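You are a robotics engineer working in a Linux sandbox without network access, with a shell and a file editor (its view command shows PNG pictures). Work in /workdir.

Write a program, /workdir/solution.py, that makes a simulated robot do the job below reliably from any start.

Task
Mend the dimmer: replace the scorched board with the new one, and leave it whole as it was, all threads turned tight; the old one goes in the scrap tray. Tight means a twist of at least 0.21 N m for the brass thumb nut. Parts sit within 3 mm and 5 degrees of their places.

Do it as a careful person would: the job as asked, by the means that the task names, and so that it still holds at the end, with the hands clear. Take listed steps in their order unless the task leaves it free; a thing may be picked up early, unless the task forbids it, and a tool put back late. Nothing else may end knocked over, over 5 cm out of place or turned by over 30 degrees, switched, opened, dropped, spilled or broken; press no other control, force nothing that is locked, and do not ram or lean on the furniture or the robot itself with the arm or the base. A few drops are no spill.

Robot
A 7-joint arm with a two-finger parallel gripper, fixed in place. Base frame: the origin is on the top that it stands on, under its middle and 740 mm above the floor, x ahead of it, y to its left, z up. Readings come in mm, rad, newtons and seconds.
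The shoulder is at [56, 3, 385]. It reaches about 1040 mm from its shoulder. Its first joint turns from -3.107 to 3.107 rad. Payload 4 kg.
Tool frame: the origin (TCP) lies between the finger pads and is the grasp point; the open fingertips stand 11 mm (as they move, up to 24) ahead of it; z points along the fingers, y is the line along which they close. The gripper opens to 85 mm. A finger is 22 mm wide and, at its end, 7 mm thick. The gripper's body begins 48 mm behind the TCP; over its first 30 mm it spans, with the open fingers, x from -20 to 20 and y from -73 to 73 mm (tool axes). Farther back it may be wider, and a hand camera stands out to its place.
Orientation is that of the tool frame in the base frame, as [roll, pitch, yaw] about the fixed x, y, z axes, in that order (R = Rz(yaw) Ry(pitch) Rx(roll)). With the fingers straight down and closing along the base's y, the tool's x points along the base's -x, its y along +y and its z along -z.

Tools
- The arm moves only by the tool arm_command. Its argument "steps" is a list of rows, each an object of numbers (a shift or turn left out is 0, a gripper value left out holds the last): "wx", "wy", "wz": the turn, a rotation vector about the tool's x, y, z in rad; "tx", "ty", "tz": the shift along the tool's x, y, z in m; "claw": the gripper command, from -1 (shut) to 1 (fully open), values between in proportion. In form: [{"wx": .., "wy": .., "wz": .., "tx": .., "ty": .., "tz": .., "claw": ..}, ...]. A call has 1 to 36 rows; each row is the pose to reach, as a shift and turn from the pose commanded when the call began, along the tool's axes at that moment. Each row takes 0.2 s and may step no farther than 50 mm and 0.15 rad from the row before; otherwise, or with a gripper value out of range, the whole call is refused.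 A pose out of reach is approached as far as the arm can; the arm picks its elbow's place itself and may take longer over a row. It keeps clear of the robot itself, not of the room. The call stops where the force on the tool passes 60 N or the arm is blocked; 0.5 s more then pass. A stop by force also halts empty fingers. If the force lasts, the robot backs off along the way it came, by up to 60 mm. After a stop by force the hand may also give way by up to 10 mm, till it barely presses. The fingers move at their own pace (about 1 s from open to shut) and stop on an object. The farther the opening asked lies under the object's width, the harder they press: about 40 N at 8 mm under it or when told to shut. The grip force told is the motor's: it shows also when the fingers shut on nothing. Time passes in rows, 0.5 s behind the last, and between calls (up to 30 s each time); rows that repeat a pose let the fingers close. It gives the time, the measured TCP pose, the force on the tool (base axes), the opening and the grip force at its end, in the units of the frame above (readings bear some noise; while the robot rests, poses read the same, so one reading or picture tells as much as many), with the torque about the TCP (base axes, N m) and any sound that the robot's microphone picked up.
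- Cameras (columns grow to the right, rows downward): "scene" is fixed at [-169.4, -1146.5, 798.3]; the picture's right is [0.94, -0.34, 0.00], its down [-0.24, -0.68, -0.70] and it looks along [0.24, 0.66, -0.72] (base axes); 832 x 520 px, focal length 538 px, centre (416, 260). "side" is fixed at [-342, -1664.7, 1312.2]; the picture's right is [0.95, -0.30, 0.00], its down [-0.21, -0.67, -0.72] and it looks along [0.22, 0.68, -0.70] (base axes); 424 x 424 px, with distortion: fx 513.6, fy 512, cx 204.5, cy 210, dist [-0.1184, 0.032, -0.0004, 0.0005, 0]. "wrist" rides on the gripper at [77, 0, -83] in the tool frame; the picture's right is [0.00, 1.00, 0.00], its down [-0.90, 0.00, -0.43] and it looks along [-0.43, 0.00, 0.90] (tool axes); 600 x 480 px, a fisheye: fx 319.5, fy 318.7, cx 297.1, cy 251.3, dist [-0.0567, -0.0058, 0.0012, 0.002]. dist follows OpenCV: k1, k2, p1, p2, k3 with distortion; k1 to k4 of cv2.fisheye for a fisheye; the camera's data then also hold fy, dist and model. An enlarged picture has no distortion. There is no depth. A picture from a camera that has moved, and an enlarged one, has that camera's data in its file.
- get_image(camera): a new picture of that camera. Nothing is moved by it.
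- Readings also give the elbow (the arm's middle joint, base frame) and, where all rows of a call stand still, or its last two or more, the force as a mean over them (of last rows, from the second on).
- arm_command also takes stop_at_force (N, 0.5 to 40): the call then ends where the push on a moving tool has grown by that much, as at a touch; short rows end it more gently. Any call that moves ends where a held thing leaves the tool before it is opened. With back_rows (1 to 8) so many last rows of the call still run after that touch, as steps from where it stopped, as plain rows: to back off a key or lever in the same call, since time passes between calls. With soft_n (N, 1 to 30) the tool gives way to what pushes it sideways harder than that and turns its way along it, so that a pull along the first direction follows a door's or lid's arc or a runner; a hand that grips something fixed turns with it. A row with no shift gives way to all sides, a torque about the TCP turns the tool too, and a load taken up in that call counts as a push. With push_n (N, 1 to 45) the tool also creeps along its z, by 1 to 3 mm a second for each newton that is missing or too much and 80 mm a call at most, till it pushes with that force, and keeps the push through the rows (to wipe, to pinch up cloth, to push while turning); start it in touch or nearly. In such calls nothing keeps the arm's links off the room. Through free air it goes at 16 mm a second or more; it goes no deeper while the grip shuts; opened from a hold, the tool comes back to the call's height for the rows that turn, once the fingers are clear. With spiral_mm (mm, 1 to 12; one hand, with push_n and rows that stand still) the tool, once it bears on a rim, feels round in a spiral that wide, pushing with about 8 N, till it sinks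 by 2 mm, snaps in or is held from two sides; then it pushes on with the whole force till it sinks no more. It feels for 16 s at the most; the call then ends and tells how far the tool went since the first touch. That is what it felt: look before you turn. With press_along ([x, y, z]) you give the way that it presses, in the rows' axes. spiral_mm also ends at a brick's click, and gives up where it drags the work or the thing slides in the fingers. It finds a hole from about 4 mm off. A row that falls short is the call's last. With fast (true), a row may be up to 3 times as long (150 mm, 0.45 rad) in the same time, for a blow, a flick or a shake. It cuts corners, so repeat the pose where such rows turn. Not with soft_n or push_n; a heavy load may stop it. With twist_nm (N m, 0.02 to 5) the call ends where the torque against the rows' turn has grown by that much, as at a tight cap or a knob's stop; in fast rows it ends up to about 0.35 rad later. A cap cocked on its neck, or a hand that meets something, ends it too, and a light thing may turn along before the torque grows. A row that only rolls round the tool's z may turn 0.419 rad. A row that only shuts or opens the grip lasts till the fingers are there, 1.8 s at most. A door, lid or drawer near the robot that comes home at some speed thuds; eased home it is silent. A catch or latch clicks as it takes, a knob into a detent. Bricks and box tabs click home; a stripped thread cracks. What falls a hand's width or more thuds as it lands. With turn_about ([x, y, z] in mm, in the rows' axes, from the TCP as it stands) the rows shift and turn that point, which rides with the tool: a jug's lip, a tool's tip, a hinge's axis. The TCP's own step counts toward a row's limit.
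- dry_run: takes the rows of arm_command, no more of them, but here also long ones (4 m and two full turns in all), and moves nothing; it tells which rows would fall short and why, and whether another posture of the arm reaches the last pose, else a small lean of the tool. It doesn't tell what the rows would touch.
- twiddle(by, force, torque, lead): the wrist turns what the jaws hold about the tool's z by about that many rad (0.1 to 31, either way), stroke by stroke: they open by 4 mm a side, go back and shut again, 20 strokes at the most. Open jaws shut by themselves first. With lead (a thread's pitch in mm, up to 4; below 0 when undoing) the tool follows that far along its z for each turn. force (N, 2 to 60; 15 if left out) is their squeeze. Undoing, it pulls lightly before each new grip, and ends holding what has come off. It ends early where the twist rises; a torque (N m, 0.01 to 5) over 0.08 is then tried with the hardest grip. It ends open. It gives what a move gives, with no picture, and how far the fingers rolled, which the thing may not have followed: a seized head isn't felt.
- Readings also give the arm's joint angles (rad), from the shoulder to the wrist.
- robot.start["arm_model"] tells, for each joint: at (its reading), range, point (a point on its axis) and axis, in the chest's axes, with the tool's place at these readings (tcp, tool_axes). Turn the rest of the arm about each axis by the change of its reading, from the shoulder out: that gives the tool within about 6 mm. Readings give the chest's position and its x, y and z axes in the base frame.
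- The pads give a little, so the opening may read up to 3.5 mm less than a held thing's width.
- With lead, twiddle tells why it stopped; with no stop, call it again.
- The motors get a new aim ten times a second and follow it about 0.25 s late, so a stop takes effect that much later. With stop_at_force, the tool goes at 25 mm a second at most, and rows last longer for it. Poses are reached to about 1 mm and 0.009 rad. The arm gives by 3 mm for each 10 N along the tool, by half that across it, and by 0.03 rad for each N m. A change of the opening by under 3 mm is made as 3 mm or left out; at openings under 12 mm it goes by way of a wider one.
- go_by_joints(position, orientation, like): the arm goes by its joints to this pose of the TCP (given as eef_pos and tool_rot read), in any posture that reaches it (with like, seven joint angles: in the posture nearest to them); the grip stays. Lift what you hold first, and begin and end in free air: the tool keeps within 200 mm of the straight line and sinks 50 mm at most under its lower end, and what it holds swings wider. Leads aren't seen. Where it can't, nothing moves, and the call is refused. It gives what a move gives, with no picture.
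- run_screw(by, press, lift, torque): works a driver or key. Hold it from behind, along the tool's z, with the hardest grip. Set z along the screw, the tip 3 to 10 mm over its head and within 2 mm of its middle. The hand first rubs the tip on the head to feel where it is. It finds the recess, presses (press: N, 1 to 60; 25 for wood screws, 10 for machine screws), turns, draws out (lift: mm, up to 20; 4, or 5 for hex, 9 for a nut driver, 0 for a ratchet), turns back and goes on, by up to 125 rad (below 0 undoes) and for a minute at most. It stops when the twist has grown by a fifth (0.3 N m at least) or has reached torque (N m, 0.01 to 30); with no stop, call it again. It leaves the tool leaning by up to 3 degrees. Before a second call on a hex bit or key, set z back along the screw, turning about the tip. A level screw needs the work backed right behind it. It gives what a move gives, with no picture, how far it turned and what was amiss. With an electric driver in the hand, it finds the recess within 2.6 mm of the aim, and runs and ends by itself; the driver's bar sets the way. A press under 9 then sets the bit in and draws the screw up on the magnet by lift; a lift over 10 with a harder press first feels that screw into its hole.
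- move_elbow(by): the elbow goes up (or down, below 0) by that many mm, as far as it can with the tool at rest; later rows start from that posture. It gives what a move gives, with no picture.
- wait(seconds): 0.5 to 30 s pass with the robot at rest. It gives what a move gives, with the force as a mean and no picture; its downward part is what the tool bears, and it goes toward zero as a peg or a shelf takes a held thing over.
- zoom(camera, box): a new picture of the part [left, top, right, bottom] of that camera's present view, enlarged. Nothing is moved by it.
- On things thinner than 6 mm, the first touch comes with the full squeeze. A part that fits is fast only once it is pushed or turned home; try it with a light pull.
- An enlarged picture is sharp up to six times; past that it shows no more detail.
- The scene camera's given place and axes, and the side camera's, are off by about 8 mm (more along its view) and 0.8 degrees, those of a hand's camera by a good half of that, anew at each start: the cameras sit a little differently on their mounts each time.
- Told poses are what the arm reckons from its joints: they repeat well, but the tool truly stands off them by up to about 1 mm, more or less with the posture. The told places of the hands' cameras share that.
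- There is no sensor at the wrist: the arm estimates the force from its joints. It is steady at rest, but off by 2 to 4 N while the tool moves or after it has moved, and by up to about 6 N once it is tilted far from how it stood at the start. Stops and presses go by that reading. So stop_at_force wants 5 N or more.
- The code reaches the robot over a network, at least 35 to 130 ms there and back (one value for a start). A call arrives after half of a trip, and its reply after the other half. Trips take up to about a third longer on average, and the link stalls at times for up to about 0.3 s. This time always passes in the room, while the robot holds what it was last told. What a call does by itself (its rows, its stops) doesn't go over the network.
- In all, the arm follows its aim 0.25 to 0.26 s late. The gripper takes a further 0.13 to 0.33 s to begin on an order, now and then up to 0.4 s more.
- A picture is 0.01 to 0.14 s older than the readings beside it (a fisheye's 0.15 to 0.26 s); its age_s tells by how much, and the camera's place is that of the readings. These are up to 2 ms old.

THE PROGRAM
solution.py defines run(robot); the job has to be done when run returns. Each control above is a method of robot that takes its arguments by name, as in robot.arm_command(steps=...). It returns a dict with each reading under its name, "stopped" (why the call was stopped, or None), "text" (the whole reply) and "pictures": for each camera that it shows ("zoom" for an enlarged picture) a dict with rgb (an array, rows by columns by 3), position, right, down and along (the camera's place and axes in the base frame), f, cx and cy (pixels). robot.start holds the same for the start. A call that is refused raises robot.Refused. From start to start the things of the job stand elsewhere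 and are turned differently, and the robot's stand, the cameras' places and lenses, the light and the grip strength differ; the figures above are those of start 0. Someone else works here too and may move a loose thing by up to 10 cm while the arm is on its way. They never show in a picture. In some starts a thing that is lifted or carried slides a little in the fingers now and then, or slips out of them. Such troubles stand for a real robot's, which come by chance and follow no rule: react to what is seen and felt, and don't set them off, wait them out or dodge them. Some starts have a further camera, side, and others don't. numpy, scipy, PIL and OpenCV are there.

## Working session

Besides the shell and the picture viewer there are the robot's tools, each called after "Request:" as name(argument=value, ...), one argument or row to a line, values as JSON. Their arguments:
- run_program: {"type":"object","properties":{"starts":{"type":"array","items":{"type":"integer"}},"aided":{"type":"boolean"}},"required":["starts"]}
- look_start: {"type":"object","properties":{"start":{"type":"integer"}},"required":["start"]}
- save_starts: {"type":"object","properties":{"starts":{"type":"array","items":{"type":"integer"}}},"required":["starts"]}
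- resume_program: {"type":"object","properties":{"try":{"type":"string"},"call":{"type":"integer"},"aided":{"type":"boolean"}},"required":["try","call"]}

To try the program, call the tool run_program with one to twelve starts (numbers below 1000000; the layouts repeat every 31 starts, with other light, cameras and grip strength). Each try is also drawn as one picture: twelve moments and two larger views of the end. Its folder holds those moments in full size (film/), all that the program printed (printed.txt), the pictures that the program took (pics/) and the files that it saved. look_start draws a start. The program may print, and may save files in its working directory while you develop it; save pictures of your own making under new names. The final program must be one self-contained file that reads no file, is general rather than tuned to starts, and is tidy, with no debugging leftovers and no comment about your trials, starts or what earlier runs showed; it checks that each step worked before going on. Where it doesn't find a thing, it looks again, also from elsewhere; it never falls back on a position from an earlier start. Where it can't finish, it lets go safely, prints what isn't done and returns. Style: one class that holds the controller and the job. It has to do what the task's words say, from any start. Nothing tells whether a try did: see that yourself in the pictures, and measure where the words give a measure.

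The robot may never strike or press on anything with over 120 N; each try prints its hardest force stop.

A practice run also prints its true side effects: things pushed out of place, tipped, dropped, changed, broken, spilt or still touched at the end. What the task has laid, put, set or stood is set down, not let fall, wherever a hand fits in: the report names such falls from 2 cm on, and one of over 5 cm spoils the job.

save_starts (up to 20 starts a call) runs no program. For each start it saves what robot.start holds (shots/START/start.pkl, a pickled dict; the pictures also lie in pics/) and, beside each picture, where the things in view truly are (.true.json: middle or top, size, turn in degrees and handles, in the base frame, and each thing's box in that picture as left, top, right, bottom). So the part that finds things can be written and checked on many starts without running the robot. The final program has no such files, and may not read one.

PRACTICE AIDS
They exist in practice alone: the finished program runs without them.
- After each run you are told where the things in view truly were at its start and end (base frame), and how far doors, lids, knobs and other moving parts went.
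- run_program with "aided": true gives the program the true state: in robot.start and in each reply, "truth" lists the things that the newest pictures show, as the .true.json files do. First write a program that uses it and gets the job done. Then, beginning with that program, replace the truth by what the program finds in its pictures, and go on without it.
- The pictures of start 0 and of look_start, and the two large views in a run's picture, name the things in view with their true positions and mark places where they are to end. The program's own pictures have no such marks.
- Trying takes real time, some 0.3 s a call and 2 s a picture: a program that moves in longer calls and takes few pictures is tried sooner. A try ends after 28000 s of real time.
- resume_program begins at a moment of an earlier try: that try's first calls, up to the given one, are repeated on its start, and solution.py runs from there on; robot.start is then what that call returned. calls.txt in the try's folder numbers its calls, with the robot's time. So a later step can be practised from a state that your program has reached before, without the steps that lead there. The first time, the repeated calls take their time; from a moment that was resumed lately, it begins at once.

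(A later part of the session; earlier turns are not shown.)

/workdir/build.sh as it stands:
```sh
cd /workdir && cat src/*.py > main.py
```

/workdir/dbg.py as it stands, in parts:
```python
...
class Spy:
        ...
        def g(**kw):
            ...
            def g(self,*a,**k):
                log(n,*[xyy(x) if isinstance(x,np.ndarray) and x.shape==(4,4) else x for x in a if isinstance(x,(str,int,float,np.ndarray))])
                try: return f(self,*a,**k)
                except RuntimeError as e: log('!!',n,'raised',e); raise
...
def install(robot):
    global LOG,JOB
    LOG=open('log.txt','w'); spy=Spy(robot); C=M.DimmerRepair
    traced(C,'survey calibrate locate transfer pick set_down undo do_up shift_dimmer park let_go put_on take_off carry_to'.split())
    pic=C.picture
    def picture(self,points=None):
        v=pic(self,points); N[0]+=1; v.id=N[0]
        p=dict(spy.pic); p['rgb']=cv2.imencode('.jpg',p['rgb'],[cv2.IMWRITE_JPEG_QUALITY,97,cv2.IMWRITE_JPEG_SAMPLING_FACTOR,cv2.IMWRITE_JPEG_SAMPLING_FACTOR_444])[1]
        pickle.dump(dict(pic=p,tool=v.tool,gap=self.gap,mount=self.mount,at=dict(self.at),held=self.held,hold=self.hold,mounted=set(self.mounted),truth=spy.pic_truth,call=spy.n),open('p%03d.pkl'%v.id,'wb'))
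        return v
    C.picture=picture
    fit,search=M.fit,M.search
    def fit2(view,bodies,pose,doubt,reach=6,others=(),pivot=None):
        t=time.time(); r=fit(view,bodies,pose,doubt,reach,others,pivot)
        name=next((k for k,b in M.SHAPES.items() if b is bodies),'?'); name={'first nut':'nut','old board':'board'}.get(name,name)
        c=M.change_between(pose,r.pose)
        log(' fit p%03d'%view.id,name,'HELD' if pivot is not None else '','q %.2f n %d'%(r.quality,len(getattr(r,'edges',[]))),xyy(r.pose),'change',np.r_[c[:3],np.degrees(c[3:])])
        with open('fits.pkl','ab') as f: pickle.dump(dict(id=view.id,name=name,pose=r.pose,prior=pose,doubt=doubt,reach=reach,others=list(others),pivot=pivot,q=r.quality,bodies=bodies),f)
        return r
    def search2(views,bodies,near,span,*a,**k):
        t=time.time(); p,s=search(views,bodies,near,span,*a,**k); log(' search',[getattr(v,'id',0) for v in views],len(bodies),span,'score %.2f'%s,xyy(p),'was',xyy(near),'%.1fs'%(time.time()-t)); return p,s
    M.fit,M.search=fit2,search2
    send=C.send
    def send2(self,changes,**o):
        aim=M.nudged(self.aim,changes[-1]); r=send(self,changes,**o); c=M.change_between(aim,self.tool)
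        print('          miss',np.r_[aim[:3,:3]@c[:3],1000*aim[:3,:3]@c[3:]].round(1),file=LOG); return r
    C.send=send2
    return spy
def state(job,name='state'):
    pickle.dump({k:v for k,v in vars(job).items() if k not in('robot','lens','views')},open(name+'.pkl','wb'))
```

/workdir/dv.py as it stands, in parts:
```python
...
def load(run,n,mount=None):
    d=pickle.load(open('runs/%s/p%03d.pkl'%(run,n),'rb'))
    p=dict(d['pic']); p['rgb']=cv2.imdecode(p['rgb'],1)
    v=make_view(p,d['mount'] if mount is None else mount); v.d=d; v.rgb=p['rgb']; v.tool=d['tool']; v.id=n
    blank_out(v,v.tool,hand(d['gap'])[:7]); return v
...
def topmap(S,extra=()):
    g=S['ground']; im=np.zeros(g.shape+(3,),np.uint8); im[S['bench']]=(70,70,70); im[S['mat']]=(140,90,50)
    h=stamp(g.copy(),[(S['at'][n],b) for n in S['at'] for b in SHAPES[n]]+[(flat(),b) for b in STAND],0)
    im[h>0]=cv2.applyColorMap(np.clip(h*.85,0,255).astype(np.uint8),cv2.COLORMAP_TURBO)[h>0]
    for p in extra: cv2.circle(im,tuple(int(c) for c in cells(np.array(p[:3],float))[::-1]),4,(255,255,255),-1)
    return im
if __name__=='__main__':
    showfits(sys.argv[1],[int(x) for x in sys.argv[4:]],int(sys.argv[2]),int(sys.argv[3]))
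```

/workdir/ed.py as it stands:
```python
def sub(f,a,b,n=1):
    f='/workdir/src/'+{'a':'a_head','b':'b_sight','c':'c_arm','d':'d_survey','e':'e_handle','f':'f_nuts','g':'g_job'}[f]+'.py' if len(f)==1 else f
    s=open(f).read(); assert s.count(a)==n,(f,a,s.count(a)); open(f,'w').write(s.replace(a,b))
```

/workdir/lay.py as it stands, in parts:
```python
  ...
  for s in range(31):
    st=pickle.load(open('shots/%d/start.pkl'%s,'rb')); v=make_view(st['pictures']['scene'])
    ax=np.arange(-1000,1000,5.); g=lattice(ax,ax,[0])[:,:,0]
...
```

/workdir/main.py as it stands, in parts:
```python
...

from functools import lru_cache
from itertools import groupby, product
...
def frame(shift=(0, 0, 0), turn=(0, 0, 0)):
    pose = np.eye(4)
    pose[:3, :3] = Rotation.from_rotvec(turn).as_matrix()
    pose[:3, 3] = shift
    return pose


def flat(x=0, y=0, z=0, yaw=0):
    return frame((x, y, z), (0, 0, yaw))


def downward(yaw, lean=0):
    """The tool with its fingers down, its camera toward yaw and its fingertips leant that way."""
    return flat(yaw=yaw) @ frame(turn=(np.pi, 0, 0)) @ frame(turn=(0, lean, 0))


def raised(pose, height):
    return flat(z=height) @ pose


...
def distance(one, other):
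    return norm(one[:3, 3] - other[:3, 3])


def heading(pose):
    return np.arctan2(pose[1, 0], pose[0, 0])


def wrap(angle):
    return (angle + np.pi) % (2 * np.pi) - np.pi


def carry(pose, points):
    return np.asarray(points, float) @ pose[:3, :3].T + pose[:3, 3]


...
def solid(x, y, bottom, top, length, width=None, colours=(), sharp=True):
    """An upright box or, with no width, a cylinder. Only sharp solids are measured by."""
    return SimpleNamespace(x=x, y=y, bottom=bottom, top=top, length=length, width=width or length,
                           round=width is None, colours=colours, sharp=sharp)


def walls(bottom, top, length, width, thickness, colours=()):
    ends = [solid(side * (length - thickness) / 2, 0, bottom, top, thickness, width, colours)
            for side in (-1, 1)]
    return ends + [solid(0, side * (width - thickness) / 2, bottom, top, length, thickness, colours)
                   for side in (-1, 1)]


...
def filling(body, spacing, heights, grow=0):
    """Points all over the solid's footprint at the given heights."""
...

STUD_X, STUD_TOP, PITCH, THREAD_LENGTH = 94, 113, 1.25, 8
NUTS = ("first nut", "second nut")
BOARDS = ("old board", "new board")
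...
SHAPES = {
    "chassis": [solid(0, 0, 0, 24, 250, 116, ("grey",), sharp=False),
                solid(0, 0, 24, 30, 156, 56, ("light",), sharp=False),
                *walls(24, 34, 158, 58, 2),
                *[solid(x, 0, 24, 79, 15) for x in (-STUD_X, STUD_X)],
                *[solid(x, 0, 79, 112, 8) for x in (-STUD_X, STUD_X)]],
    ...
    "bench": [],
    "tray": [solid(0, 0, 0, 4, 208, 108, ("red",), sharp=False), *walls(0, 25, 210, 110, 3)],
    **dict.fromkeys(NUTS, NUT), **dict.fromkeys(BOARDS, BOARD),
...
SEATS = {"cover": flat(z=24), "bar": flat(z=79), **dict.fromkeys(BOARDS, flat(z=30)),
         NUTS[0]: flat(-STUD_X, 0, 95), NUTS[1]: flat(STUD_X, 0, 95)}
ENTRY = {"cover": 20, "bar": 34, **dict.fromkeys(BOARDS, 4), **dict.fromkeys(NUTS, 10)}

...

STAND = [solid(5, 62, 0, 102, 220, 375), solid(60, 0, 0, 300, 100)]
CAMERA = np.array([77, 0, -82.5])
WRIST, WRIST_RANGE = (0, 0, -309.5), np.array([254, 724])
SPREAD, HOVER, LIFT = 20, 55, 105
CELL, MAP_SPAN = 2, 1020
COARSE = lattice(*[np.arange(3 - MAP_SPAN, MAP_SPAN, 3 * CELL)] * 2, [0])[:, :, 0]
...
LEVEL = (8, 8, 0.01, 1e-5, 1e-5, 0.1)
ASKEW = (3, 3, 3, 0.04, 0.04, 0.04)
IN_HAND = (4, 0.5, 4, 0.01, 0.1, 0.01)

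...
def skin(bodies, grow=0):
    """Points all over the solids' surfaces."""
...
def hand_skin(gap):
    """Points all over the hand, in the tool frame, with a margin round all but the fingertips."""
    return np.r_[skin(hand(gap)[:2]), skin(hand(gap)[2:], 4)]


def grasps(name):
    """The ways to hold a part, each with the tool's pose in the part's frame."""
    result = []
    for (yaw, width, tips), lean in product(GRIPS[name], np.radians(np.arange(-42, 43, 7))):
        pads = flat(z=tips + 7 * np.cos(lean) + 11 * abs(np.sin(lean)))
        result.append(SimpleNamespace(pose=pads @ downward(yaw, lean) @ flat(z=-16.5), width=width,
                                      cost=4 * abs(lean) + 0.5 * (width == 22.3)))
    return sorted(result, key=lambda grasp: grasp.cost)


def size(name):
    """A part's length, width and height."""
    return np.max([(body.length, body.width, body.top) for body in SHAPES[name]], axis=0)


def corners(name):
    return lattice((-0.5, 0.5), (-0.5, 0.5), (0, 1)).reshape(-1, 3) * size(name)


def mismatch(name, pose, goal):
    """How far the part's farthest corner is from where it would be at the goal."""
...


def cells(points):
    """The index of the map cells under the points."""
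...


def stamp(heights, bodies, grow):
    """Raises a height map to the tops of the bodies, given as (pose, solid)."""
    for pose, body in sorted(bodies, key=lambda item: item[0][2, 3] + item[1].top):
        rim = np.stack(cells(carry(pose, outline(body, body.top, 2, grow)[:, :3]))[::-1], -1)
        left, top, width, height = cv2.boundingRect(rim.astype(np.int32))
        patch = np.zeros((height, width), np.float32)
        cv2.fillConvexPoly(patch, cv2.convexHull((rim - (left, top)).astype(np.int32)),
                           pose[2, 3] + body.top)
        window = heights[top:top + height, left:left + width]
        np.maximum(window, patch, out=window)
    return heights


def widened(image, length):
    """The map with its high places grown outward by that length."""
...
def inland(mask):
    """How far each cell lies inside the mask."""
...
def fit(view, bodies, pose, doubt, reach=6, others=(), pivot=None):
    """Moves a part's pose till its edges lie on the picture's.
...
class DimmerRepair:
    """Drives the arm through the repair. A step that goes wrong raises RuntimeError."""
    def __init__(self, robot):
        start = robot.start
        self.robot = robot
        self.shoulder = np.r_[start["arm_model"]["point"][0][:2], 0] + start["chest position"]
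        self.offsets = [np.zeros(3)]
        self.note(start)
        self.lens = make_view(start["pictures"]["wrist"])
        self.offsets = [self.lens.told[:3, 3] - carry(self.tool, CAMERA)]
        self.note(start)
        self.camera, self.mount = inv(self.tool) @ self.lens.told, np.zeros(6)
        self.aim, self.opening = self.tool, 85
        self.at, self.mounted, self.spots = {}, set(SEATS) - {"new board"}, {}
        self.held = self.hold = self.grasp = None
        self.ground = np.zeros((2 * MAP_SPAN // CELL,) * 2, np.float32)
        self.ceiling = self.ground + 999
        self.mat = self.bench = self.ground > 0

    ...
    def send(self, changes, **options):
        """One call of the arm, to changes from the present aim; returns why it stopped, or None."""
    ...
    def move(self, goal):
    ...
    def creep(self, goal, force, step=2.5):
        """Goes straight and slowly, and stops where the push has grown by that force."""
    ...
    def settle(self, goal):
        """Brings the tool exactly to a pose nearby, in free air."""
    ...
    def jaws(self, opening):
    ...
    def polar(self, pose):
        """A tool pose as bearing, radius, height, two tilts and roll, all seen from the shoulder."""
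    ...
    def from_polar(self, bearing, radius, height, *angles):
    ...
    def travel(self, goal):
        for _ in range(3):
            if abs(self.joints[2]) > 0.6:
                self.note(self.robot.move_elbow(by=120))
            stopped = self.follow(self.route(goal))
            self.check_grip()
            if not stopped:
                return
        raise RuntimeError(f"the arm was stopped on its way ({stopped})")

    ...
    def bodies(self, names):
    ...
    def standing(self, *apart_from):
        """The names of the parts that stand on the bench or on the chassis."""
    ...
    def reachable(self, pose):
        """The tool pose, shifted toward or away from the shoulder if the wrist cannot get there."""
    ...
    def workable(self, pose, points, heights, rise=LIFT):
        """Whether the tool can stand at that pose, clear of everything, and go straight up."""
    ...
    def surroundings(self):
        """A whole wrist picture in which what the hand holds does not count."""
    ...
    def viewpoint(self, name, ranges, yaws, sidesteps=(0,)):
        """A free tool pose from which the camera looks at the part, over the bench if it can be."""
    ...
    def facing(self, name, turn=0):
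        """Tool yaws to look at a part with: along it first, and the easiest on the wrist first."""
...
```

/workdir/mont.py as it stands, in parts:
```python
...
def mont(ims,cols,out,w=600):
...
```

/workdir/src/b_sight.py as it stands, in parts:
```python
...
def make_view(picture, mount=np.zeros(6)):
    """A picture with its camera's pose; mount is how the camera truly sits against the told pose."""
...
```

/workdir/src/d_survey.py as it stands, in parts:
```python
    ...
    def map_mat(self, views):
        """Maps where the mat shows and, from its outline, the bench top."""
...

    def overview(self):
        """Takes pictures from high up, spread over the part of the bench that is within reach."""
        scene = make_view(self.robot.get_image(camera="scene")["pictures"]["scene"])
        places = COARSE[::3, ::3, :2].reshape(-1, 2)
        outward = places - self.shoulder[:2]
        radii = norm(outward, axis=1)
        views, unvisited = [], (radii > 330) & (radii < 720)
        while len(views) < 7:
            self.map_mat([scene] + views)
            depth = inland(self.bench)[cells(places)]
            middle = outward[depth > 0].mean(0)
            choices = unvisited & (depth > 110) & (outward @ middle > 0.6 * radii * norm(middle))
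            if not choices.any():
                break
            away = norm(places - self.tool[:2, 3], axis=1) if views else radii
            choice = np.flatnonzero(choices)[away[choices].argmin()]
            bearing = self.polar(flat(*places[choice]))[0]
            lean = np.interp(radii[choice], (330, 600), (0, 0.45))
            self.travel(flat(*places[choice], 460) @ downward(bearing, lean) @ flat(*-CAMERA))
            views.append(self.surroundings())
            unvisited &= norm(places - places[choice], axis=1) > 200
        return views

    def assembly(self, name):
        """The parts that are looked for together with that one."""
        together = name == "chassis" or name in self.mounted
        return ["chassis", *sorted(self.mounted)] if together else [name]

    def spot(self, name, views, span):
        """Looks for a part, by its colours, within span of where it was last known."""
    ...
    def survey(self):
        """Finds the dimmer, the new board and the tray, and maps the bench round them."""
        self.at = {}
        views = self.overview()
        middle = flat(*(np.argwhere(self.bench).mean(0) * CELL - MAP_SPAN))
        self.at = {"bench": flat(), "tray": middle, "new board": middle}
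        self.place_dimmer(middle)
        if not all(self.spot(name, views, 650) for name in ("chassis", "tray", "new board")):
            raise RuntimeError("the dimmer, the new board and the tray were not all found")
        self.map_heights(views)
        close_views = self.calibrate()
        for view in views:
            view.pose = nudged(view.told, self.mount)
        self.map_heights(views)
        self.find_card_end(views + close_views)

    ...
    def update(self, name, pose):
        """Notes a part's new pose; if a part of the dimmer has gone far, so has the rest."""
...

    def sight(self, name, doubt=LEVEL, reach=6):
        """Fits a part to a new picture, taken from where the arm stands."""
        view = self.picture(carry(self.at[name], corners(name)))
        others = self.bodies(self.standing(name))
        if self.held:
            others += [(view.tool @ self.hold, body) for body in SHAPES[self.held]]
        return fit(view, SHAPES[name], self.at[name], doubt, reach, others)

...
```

View /workdir/v/a.png

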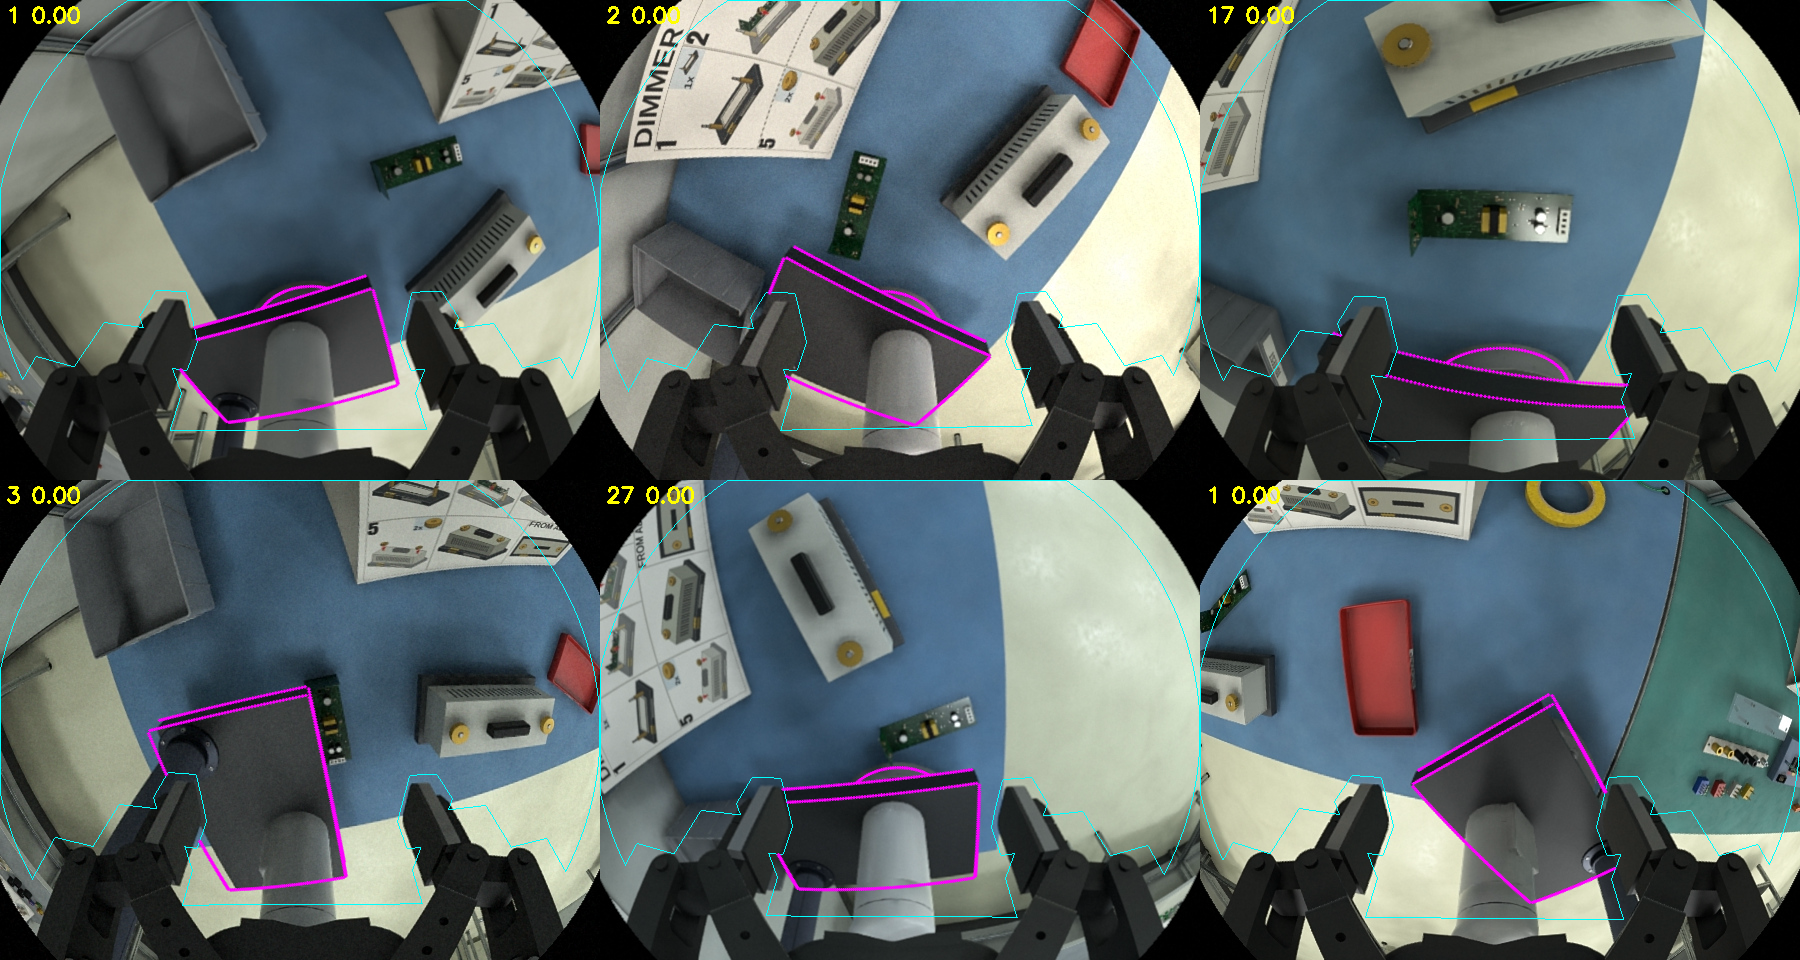

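```bash
cd /workdir; python - <<'EOF'
from ed import sub
sub('a','STAND = [solid(5, 62, 0, 102, 220, 375), solid(60, 0, 0, 300, 100)]','STAND = [solid(15, 43, 0, 101, 210, 346), solid(60, 0, 0, 300, 100), solid(-40, 165, 0, 300, 70)]')
sub('a','''    "tray": [solid(0, 0, 0, 4, 208, 108, ("red",), sharp=False), *walls(0, 25, 210, 110, 3)],''','''    "tray": [solid(0, 0, 0, 4, 208, 108, sharp=False), *walls(0, 25, 210, 110, 3),
             solid(0, 0, 20, 20, 210, 110, ("red",), sharp=False)],''')
sub('a','''    for pose, body in sorted(bodies, key=lambda item: item[0][2, 3] + item[1].top):
''','''    for pose, body in (item for item in bodies if item[1].top > item[1].bottom):
''')
sub('a','''    """An upright box or, with no width, a cylinder. Only sharp solids are measured by."""''','''    """An upright box or, with no width, a cylinder; with no height, a mere marking. Only the
    edges of sharp solids are measured by."""''')
sub('a','SPREAD, HOVER, LIFT = 20, 55, 105','SPREAD, HOVER, LIFT = 20, 55, 120')
sub('a','''        result.append(SimpleNamespace(pose=pads @ downward(yaw, lean) @ flat(z=-16.5), width=width,
                                      cost=4 * abs(lean) + 0.5 * (width == 22.3)))''','''        result.append(SimpleNamespace(pose=pads @ downward(yaw, lean) @ flat(z=-16.5), yaw=yaw,
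                                      width=width, cost=4 * abs(lean) + 0.5 * (width == 22.3)))''')
sub('a','''ASKEW = (3, 3, 3, 0.04, 0.04, 0.04)
''','''ON_THREAD = (3, 3, 4, 1e-5, 1e-5, 1e-5)
ASKEW = (3, 3, 3, 0.04, 0.04, 0.04)
''')
sub('a','''**dict.fromkeys(NUTS, 10)}''','''**dict.fromkeys(NUTS, 10)}''')
sub('c','''        self.at, self.mounted, self.spots = {}, set(SEATS) - {"new board"}, {}
        self.held = self.hold = self.grasp = None
        self.ground = np.zeros((2 * MAP_SPAN // CELL,) * 2, np.float32)
        self.ceiling = self.ground + 999
''','''        self.at, self.mounted = {}, set(SEATS) - {"new board"}
        self.spots, self.claims = {}, {}
        self.held = self.hold = self.grasp = None
        self.ground = np.zeros((2 * MAP_SPAN // CELL,) * 2, np.float32)
''')
sub('c','if abs(self.joints[2]) > 0.6:','if abs(np.sin(self.joints[1]) * np.sin(self.joints[2])) > 0.4:')
s=open('src/d_survey.py').read()
a=s.index('    def overview(self):'); b=s.index('    def assembly(self')
s=s[:a]+'''    def overview(self):
        """Takes pictures from high up, spread over the part of the bench that is within reach."""
        scene = make_view(self.robot.get_image(camera="scene")["pictures"]["scene"])
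        self.map_mat([scene])
        middle = self.polar(self.bench_middle())[0]
        stations = [(self.from_polar(middle + side / radius, radius, 460, 0, 0, 0), lean)
                    for radius, lean in ((340, 0), (570, 0.45), (790, 0.45))
                    for side in (-285, -95, 95, 285)]
        views = []
        while True:
            depth = inland(self.bench)
            choices = [index for index, (camera, _) in enumerate(stations)
                       if depth[cells(camera[:3, 3])] > 90]
            if not choices:
                return views
            camera, lean = stations.pop(min(choices, key=lambda i: distance(stations[i][0], self.tool)))
            self.travel(camera @ frame(turn=(0, lean, 0)) @ flat(*-CAMERA))
            views.append(self.surroundings())
            self.map_mat([scene] + views)

    def bench_middle(self):
        return flat(*(np.argwhere(self.bench).mean(0) * CELL - MAP_SPAN))

'''+s[b:]
open('src/d_survey.py','w').write(s)
sub('d','''        middle = flat(*(np.argwhere(self.bench).mean(0) * CELL - MAP_SPAN))
        self.at = {''','''        middle = self.bench_middle()
        self.at = {''')
s=open('src/d_survey.py').read()
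a=s.index('    def sight(self')
s=s[:a]+'''    def sight(self, name, pose, doubt=LEVEL, reach=6):
        """Fits a part, expected at that pose, to a new picture from where the arm stands."""
        view = self.picture(carry(pose, corners(name)))
        others = self.bodies(self.standing(name))
        if self.held:
            others += [(view.tool @ self.hold, body) for body in SHAPES[self.held]]
        result = fit(view, SHAPES[name], pose, doubt, reach, others)
        if result.quality < 0.45:
            raise RuntimeError(f"the {name} does not show where it should")
        return result.pose

    def measure(self, name, reach=4):
        doubt = ON_THREAD if name in NUTS and name in self.mounted else LEVEL
        self.update(name, self.sight(name, self.at[name], doubt, reach))

    def locate(self, name):
        """Goes and finds out exactly where a part is now, looking past what the hand holds."""
        near = 190 if name in NUTS else 270
        sidesteps = {None: (0,), "cover": (190, -190)}.get(self.held, (110, -110))
        for extra, turn in ((0, 0), (0, 0), (60, 1.2), (0, 0), (60, -1.2), (0, 0)):
            if turn < 0 and not self.spot(name, self.overview(), 650):
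                continue
            ranges = near + extra + np.array([0, 60, 130])
            self.travel(self.viewpoint(name, ranges, self.facing(name, turn), sidesteps))
            expected = self.at[name]
            if self.spot(name, [self.surroundings()], 140) and distance(self.at[name], expected) < 40:
                with suppress(RuntimeError):
                    return self.measure(name, 9)
        raise RuntimeError(f"the {name} was not found")

'''
open('src/d_survey.py','w').write(s)
sub('a','from functools import','from contextlib import suppress\nfrom functools import')
EOF
cat > src/e_handle.py <<'EOF'
    # -------------------------------------------------------------------------------- planning

    def free_spots(self, name):
        """Level poses on clear mat for a part to wait at, the roomiest and handiest first."""
        length, width, height = size(name)
        claimed = np.zeros_like(self.ground)
        for points in (points for other, points in self.claims.items() if other != name):
            claimed[cells(points[points[:, 2] < height + 8])] = 1
        depth = inland(self.bench)
        room = inland(self.mat & (depth > 20) & (self.heights(name) + widened(claimed, 6) < 1))
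        places = COARSE[::3, ::3].reshape(-1, 3)
        radii = norm(places[:, :2] - self.shoulder[:2], axis=1)
        places = places[(room[cells(places)] > width / 2) & (depth[cells(places)] > 90)
                        & (radii > 260) & (radii < 700)]
        footprint = filling(solid(0, 0, 0, 0, length, width), 12, [0])
        yaws = np.radians(np.arange(0, 360, 90 if name in NUTS else 10))
        margins = np.array([room[cells(places[:, None] + carry(flat(yaw=yaw), footprint))].min(1)
                            for yaw in yaws])
        costs = norm(places - self.at["chassis"][:3, 3], axis=1) - 10 * np.minimum(margins, 45)
        if name in self.spots:
            turns = np.abs(wrap(yaws - heading(self.spots[name])))[:, None]
            costs = norm(places - self.spots[name][:3, 3], axis=1) + 50 * turns
        rows, columns = np.nonzero(margins > 7)
        best = np.argsort(costs[rows, columns])[:800]
        return [flat(*places[columns[index]], yaws[rows[index]]) for index in best]

    def places(self, name, site):
        """The poses in which a part may be set down on the bench, the tray or the chassis."""
        if site == "bench":
            return self.free_spots(name)
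        if site == "tray":
            return [self.at[site] @ flat(x, 0, 4, yaw) for x in (0, -14, 14) for yaw in (0, np.pi)]
        seat = self.at[site] @ SEATS[name]
        if name not in NUTS:
            return [seat]
        poses = [seat @ flat(z=THREAD_LENGTH, yaw=yaw) for yaw in np.radians(np.arange(0, 360, 30))]
        return sorted(poses, key=lambda pose: abs(self.polar(pose @ self.grasp.pose)[5]))

    def plan(self, name, site):
        """The plainest grasp that serves both where the part is and on the site, with the site
        and the place on it. If no one grasp does, the part has to stop on the bench first."""
        here, there = self.heights(), self.heights(name)
        for stop in dict.fromkeys((site, "bench")):
            goals = self.places(name, stop)
            for grasp in [self.grasp] if self.held else grasps(name):
                points = hand_skin(grasp.width + SPREAD)
                if self.held or self.workable(self.at[name] @ grasp.pose, points, here):
                    for goal in goals:
                        if self.workable(goal @ grasp.pose, points, there):
                            return grasp, stop, goal
        raise RuntimeError(f"there is no way to move the {name}")

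    def reserve(self):
        """Goes through the job in thought and claims the room that each move will need, so that
        no part is put down in the way of a later one."""
        closed, self.claims, self.spots = self.at, {}, {}
        self.at = {name: pose for name, pose in closed.items() if name not in ("cover", "bar", *NUTS)}
        for name, site in (("old board", "tray"), ("new board", "chassis"),
                           *product(("cover", "bar", *NUTS), ["bench"])):
            self.at[name] = closed[name]
            with suppress(RuntimeError):
                grasp, stop, goal = self.plan(name, site)
                points = np.r_[carry(grasp.pose, hand_skin(grasp.width + SPREAD)), skin(SHAPES[name])]
                self.claims[name] = np.r_[carry(closed[name], points), carry(goal, points)]
                self.at[name] = goal
                if stop == "bench":
                    self.spots[name] = goal
        self.at = closed

    # -------------------------------------------------------------------------------- handling

    def check_grip(self):
        if self.held and abs(self.gap - self.grasp.width) > 5:
            name, last = self.held, self.tool @ self.hold
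            self.at[name], self.held = flat(*last[:2, 3], 0, heading(last)), None
            raise RuntimeError(f"the {name} is not between the fingers")

    def check_hold(self):
        """Looks at how the part sits in the fingers now."""
        self.check_grip()
        view = self.picture(carry(self.tool @ self.hold, corners(self.held)))
        fits = [fit(view, SHAPES[self.held], view.tool @ self.hold, IN_HAND, reach,
                    pivot=view.tool @ flat(z=16)) for reach in (3, 10)]
        best = max(fits, key=lambda result: result.quality)
        if best.quality < 0.45:
            raise RuntimeError(f"the {self.held} does not show clearly in the fingers")
        self.hold = inv(view.tool) @ best.pose

    def straddle(self, name, grasp):
        """Lowers the open fingers round a part, after a last look at it from close by."""
        self.jaws(grasp.width + SPREAD)
        self.travel(raised(self.at[name] @ grasp.pose, HOVER))
        self.measure(name)
        tool = self.at[name] @ grasp.pose
        self.settle(raised(tool, 28))
        if self.creep(tool, 10, 5) and distance(self.tool, tool) > 2:
            raise RuntimeError(f"something is in the way of the fingers at the {name}")
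        self.settle(tool)

    def take(self, name, grasp):
        """Notes that the shut fingers hold the part."""
        self.held, self.grasp, self.hold = name, grasp, inv(grasp.pose)
        self.mounted.discard(name)
        self.check_grip()

    def pick(self, name, grasp):
        """Grips a part and lifts it: off its guides gently, off the bench backing away first."""
        on_bench = self.at[name][2, 3] < 2
        self.straddle(name, grasp)
        self.jaws(0)
        self.take(name, grasp)
        if on_bench:
            self.move(raised(self.aim, 5))
            self.move(flat(*-32 * self.aim[:2, 2]) @ self.aim)
        elif self.creep(raised(self.aim, ENTRY[name] + 3), 25, 5):
            self.check_grip()
            raise RuntimeError(f"the {name} is stuck")
        self.check_hold()
        if not on_bench:
            self.move(raised(self.aim, STUD_TOP + 15 - (self.tool @ self.hold)[2, 3]))

    def lower(self, goal, entry):
        """Lowers the held part till it bears; entry is the height at which it meets its guides."""
        def above(height):
            return raised(goal, height) @ inv(self.hold)

        def gap():
            return (self.tool @ self.hold)[2, 3] - goal[2, 3]

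        if self.creep(above(entry + 4), 9, 5):
            raise RuntimeError(f"something is in the way of the {self.held}")
        self.settle(above(entry + 4))
        for force in (6, 10):
            self.creep(above(-2.5), force)
            self.check_grip()
            if gap() < 1:
                return
        if self.held in NUTS and entry:
            self.send([np.zeros(6)] * 3, push_n=6, spiral_mm=3, press_along=(-self.aim[2, :3]).tolist())

    def set_down(self, site):
        """Puts the held part down on the site, lets go, and checks that it sits there."""
        name = self.held
        if site != "bench":
            self.locate("cover" if name in NUTS else site)
        _, site, goal = self.plan(name, site)
        guided = site == "chassis"
        self.travel(raised(goal, STUD_TOP + 30 - goal[2, 3] if guided else HOVER) @ inv(self.hold))
        self.check_hold()
        if guided and name != "cover":
            guide, pose = ("stud", raised(goal, -THREAD_LENGTH)) if name in NUTS else (site, self.at[site])
            goal = self.sight(guide, pose, reach=3) @ inv(pose) @ goal
        self.lower(goal, ENTRY[name] * guided)
        self.check_hold()
        if mismatch(name, self.tool @ self.hold, goal) > (3 if guided else 8):
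            raise RuntimeError(f"the {name} did not go down into its place")
        self.jaws(self.grasp.width + SPREAD)
        self.at[name], self.held = goal, None
        self.move(raised(self.aim, HOVER))
        seen = self.sight(name, goal, ON_THREAD if name in NUTS else ASKEW, 4)
        if guided and mismatch(name, seen, goal) > 3:
            self.at[name] = seen
            raise RuntimeError(f"the {name} does not sit in its place")
        if guided:
            self.mounted.add(name)
        return site

    def transfer(self, name, site):
        for _ in range(3):
            if not self.held:
                self.locate(name)
                self.pick(name, self.plan(name, site)[0])
            if self.set_down(site) == site:
                return
        raise RuntimeError(f"the {name} could not be brought to the {site}")

EOF
cat > src/f_nuts.py <<'EOF'
    # -------------------------------------------------------------------------------- the nuts

    def take_stance(self, name, way):
        """Straddles a nut at the start of the longest stroke that the hand can make round it,
        leaning as little as its reach allows. Returns the grasp and the stroke's angle."""
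        heights, points = self.heights(), hand_skin(size(name)[0] + SPREAD)
        yaws = self.polar(self.at[name])[0] + way * np.linspace(-2.3, 2.3, 24)
        poses = [flat(*self.at[name][:3, 3], yaw) for yaw in yaws]
        for grasp in (grasp for grasp in grasps(name) if grasp.yaw == 0):
            free = [self.workable(pose @ grasp.pose, points, heights, HOVER + 10) for pose in poses]
            arcs = [list(arc) for usable, arc in groupby(range(len(free)), free.__getitem__) if usable]
            arc = max(arcs, key=len, default=[])
            if len(arc) > 10:
                self.at[name] = poses[arc[0]]
                self.straddle(name, grasp)
                return grasp, yaws[arc[-1]] - yaws[arc[0]]
        raise RuntimeError(f"there is no room to turn the {name}")

    def swing(self, name, angle, opening, rise=0, **options):
        """Sets the fingers, then swings the tool round the nut's axis, anticlockwise from above."""
        centre = carry(inv(self.aim), self.at[name][:3, 3])
        upright = self.aim[2, 2] < -0.999
        axis = np.array([0, 0, -1]) if upright else self.aim[2, :3]
        count = int(abs(angle) / (0.41 if upright else 0.14)) + 1
        changes = []
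        for share in np.arange(count + 1) / count:
            turn = axis * angle * share
            orbit = 0 if upright else centre - Rotation.from_rotvec(turn).apply(centre)
            changes.append(np.r_[orbit + axis * rise * share, turn])
        self.opening, self.at[name] = opening, raised(self.at[name], rise)
        stopped = self.send(changes, **options)
        if stopped and not options:
            raise RuntimeError(f"the hand was stopped at the {name} ({stopped})")
        if opening < size(name)[0] and abs(self.gap - size(name)[0]) > 5:
            raise RuntimeError(f"the fingers missed the {name}")
        return stopped

    def backed_off(self, name):
        """How far a nut is above its seat."""
        return self.at[name][2, 3] - SEATS[name][2, 3]

    def unscrew(self, name):
        """Turns a nut off its thread, stroke by stroke, and lifts it off the stud."""
        self.locate(name)
        grasp, stroke = self.take_stance(name, 1)
        advance = PITCH * stroke / (2 * np.pi)
        for _ in range(int((THREAD_LENGTH + 4) / advance)):
            self.swing(name, stroke, 0, np.clip(THREAD_LENGTH - self.backed_off(name), 0, advance))
            if self.backed_off(name) > THREAD_LENGTH - 0.01:
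                gripped = self.aim
                if not self.creep(raised(gripped, ENTRY[name] + 4), 7):
                    self.take(name, grasp)
                    return self.check_hold()
                self.move(gripped)
            self.swing(name, -stroke, grasp.width + 9)
        raise RuntimeError(f"the {name} did not come off")

    def tighten(self, name):
        """Runs a nut down with a light grip, then turns it tight with the hardest one."""
        grasp, stroke = self.take_stance(name, -1)
        advance = PITCH * -stroke / (2 * np.pi)
        for _ in range(int((self.backed_off(name) + 1) / advance) + 1):
            self.swing(name, stroke, grasp.width - 3, -np.clip(self.backed_off(name), 0, advance))
            self.swing(name, -stroke, grasp.width + 9)
        self.move(raised(self.aim, HOVER))
        self.take_stance(name, -1)
        if self.backed_off(name) > 1.5:
            raise RuntimeError(f"the {name} has not run down to the cover")
        start = self.aim
        for _ in range(4):
            tight = self.swing(name, -1.9, 0, twist_nm=TWIST)
            self.jaws(grasp.width + 9)
            self.settle(start)
            if tight:
                self.swing(name, -1, 0)
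                self.jaws(grasp.width + SPREAD)
                return self.move(raised(self.aim, HOVER))
        raise RuntimeError(f"the {name} turns without getting tight")

EOF
cat > src/g_job.py <<'EOF'
    # --------------------------------------------------------------------------------- the job

    def take_off(self, name):
        if name in NUTS and name in self.mounted:
            self.unscrew(name)
        if name in BOARDS:
            self.mounted.discard(name)
        self.transfer(name, "tray" if name in BOARDS else "bench")

    def put_on(self, name):
        if name not in self.mounted:
            self.transfer(name, "chassis")
        if name in NUTS:
            self.tighten(name)
        self.claims.pop(name, None)

    def back_off(self):
        """Frees the hand from whatever it is at, without letting go of a part that it carries."""
        with suppress(RuntimeError, self.robot.Refused):
            self.check_grip()
        if not self.held:
            self.jaws(max(self.opening, 50))
        self.creep(self.reachable(raised(self.aim, 40)), 25, 5)

    def persist(self, step, *arguments):
        """Tries a step till it has worked, a few times at most; tells whether it has."""
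        for _ in range(6):
            try:
                step(*arguments)
                return True
            except (RuntimeError, self.robot.Refused) as trouble:
                print(f"Trouble: {trouble}.")
                self.back_off()
        return False

    def run(self):
        steps = [("find the parts", self.survey), ("plan where parts can wait", self.reserve),
                 *[(f"take the {name} out", self.take_off, name)
                   for name in (*NUTS, "cover", "bar", "old board")],
                 *[(f"put the {name} in", self.put_on, name)
                   for name in ("new board", "bar", "cover", *NUTS)]]
        while steps and self.persist(*steps[0][1:]):
            steps.pop(0)
        if self.held:
            self.persist(self.set_down, "bench")
        self.back_off()
        print("Not done: " + "; ".join(step[0] for step in steps) if steps else "The dimmer is mended.")
EOF
python - <<'EOF'
from ed import sub
sub('a','STUD_X, STUD_TOP, PITCH, THREAD_LENGTH = 94, 113, 1.25, 8','STUD_X, STUD_TOP, PITCH, THREAD_LENGTH = 94, 113, 1.25, 8\nTWIST = 0.3  # N m; a nut counts as tight from 0.21')
sub('dbg.py',"'survey calibrate locate transfer pick set_down undo do_up shift_dimmer park let_go put_on take_off carry_to'","'survey calibrate reserve locate pick set_down unscrew tighten take_stance put_on take_off back_off'")
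EOF
sh build.sh; cat > offplan.py <<'EOF'
from dv import *
import time
def job(r):
    s=int(r.split('start')[1])
    class R: start=pickle.load(open('shots/%d/start.pkl'%(s%31),'rb'))
    j=DimmerRepair(R); S=pickle.load(open('runs/%s/state.pkl'%r,'rb')); 
    for k in('at','ground','mat','bench','mounted'): setattr(j,k,S[k])
    return j
if __name__=='__main__':
  ims=[]
  for r in sys.argv[1:]:
    j=job(r); p=j.plan; out=[]; tools=[]
    def plan(n,site):
        try: g,stop,goal=p(n,site)
        except RuntimeError: out.append(n+' NONE'); raise
        out.append('%s:%s l%.0f y%.0f'%(n[:5],stop[:2],np.degrees(np.arccos(-g.pose[2,2])),np.degrees(g.yaw))); return g,stop,goal
    j.plan=plan; t=time.time(); j.reserve()
    j.straddle=lambda *a:0
    for n in NUTS:
        try: g,st=j.take_stance(n,1); out.append('l%.0f s%.1f'%(np.degrees(np.arccos(-g.pose[2,2])),st))
        except RuntimeError: out.append('NO STANCE')
    print(r[-7:],*out,'%.0fs'%(time.time()-t),sep=' | ')
    S=dict(vars(j)); S['at']=dict(j.at); im=topmap(S)
    for n,P in j.spots.items():
        q=np.stack(cells(carry(P,corners(n))[[0,2,6,4]])[::-1],-1); cv2.polylines(im,[q.astype(np.int32)],True,(0,255,255),2)
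    for n,P in j.claims.items(): im[cells(P[P[:,2]<100])]=255
    m=np.argwhere(S['bench']).mean(0).astype(int); m=np.clip((m+510)//2,330,690); m=np.array(cells(j.at['chassis'][:3,3])).clip(260,760); im=np.ascontiguousarray(im[m[0]-260:m[0]+260,m[1]-260:m[1]+260]); cv2.putText(im,r.split('start')[1],(10,40),0,1.4,(255,255,255),2); ims.append(im)
  mont(ims,4,'v/a.png',440)
EOF
python offplan.py $(cd runs; ls -d 016_*)
```

```text
_start0 | old b:tr l14 y0 | new b:ch l0 y0 | cover:be l0 y0 | bar:be l0 y0 | first:be l0 y0 | secon:be l0 y0 | l0 s4.6 | l0 s4.6 | 1s
_start1 | old b:tr l0 y0 | new b:ch l0 y0 | cover:be l0 y0 | bar:be l0 y0 | first:be l0 y30 | secon:be l0 y0 | l0 s4.6 | l0 s4.6 | 1s
start13 | old b:tr l7 y0 | new b:ch l0 y0 | cover:be l0 y0 | bar:be l0 y0 | first:be l0 y0 | secon:be l0 y0 | l0 s4.6 | l0 s4.6 | 0s
_start2 | old b:tr l0 y180 | new b:ch l0 y180 | cover:be l0 y180 | bar:be l0 y180 | first:be l0 y60 | secon:be l0 y0 | l0 s4.6 | l0 s4.6 | 1s
start22 | old b:tr l0 y0 | new b:ch l28 y90 | cover:be l0 y0 | bar:be l0 y0 | first:be l0 y0 | secon:be l0 y0 | l0 s4.6 | l0 s4.6 | 1s
start23 | old b:tr l0 y0 | new b:ch l28 y90 | cover:be l0 y0 | bar:be l0 y0 | first:be l0 y0 | secon:be l0 y0 | l0 s4.6 | l0 s4.6 | 1s
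start25 | old b:tr l0 y180 | new b:ch l0 y180 | cover:be l0 y180 | bar:be l0 y180 | first:be l0 y60 | secon:be l0 y0 | l0 s4.6 | l0 s4.6 | 1s
start29 | old b:tr l0 y180 | new b:ch l0 y180 | cover:be l0 y180 | bar:be l0 y180 | first:be l0 y30 | secon:be l0 y30 | l0 s4.6 | l0 s4.6 | 1s
_start3 | old b:tr l0 y0 | new b:ch l14 y0 | cover:be l0 y0 | bar:be l0 y0 | first:be l7 y0 | secon:be l0 y0 | l14 s2.6 | l0 s4.6 | 1s
_start5 | old b:tr l0 y0 | new b:ch l21 y0 | cover:be l0 y0 | bar:be l0 y0 | first:be l0 y0 | secon:be l0 y0 | l0 s4.6 | l0 s4.6 | 1s
_start7 | old b:tr l0 y0 | new b:ch l0 y0 | cover:be l0 y0 | bar:be l0 y0 | first:be l14 y60 | secon:be l0 y0 | l14 s2.2 | l0 s4.6 | 0s
_start9 | old b:tr l7 y0 | new b:ch l0 y0 | cover:be l0 y0 | bar:be l0 y0 | first:be l0 y0 | secon:be l0 y0 | l0 s4.6 | l0 s4.6 | 1s
```

View /workdir/v/a.png

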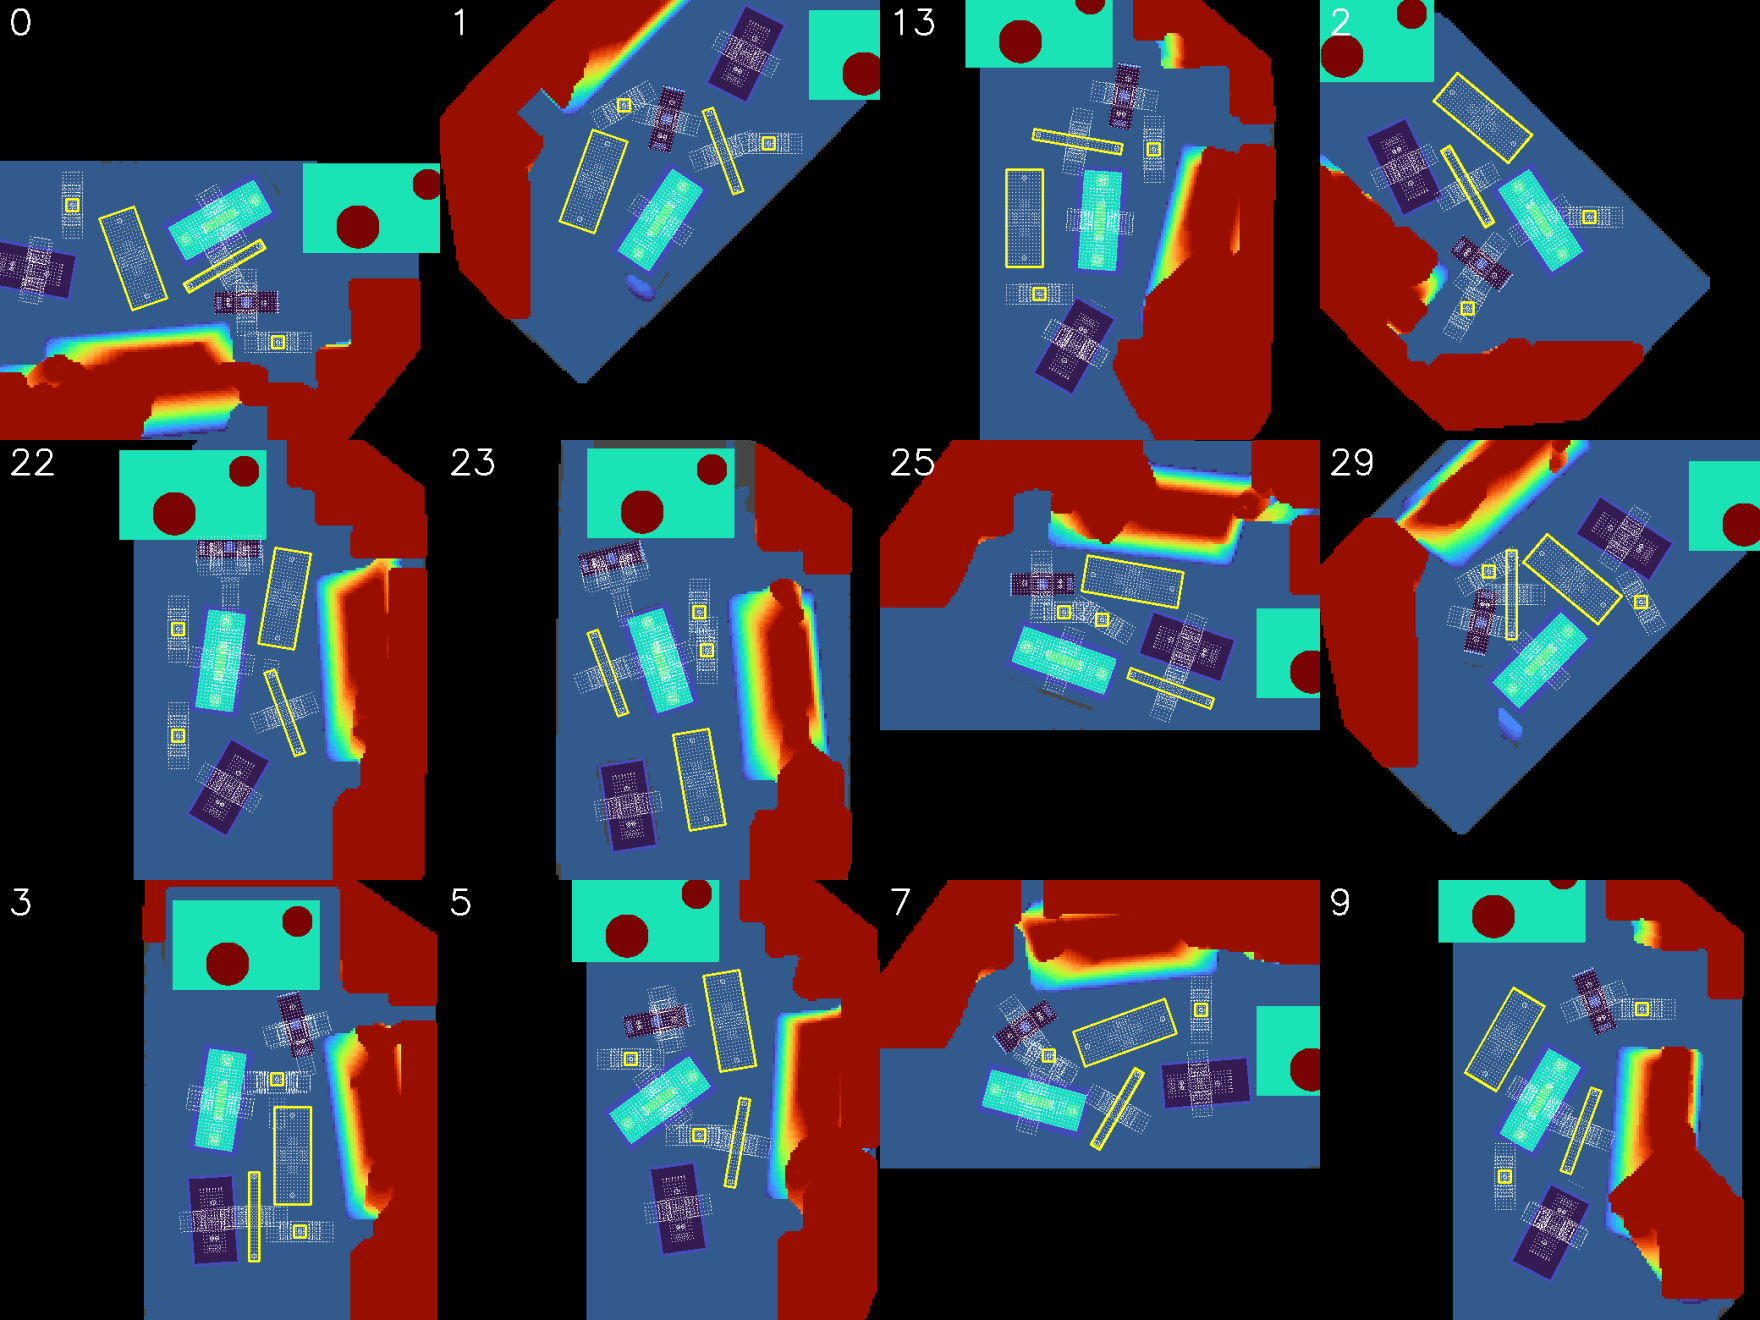

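```bash
cd /workdir; python - <<'EOF'
from ed import sub
s=open('src/e_handle.py').read()
a=s.index('        closed, self.claims, self.spots = self.at'); b=s.index('    # -------------------------------------------------------------------------------- handling')
s=s[:a]+'''        closed, bare = self.at, self.ground
        order = (*NUTS, "cover", "bar", *BOARDS)
        for name in (*BOARDS, "cover", "bar", *NUTS):
            self.at = {part: closed[part] for part in closed if part not in order[:order.index(name)]}
            site = {"old board": "tray", "new board": "chassis"}.get(name, "bench")
            with suppress(RuntimeError):
                grasp, site, goal = self.plan(name, site)
                points = np.r_[carry(grasp.pose, hand_skin(grasp.width + SPREAD)), skin(SHAPES[name])]
                self.claims[name] = np.r_[carry(closed[name], points), carry(goal, points)]
                if site == "bench":
                    self.spots[name] = goal
                    self.ground = stamp(self.ground.copy(), [(goal, body) for body in SHAPES[name]], 6)
        self.at, self.ground = closed, bare

'''+s[b:]
open('src/e_handle.py','w').write(s)
EOF
sh build.sh; python offplan.py $(cd runs; ls -d 016_*) | grep -c NONE
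cat > solution.py <<'EOF'
import sys; sys.path.insert(0,'/workdir')
import dbg, main as M
def run(robot):
    spy=dbg.install(robot); j=M.DimmerRepair(spy)
    try: j.run()
    finally: dbg.state(j)
EOF
cp solution.py devsol.py
```

```text
0
```

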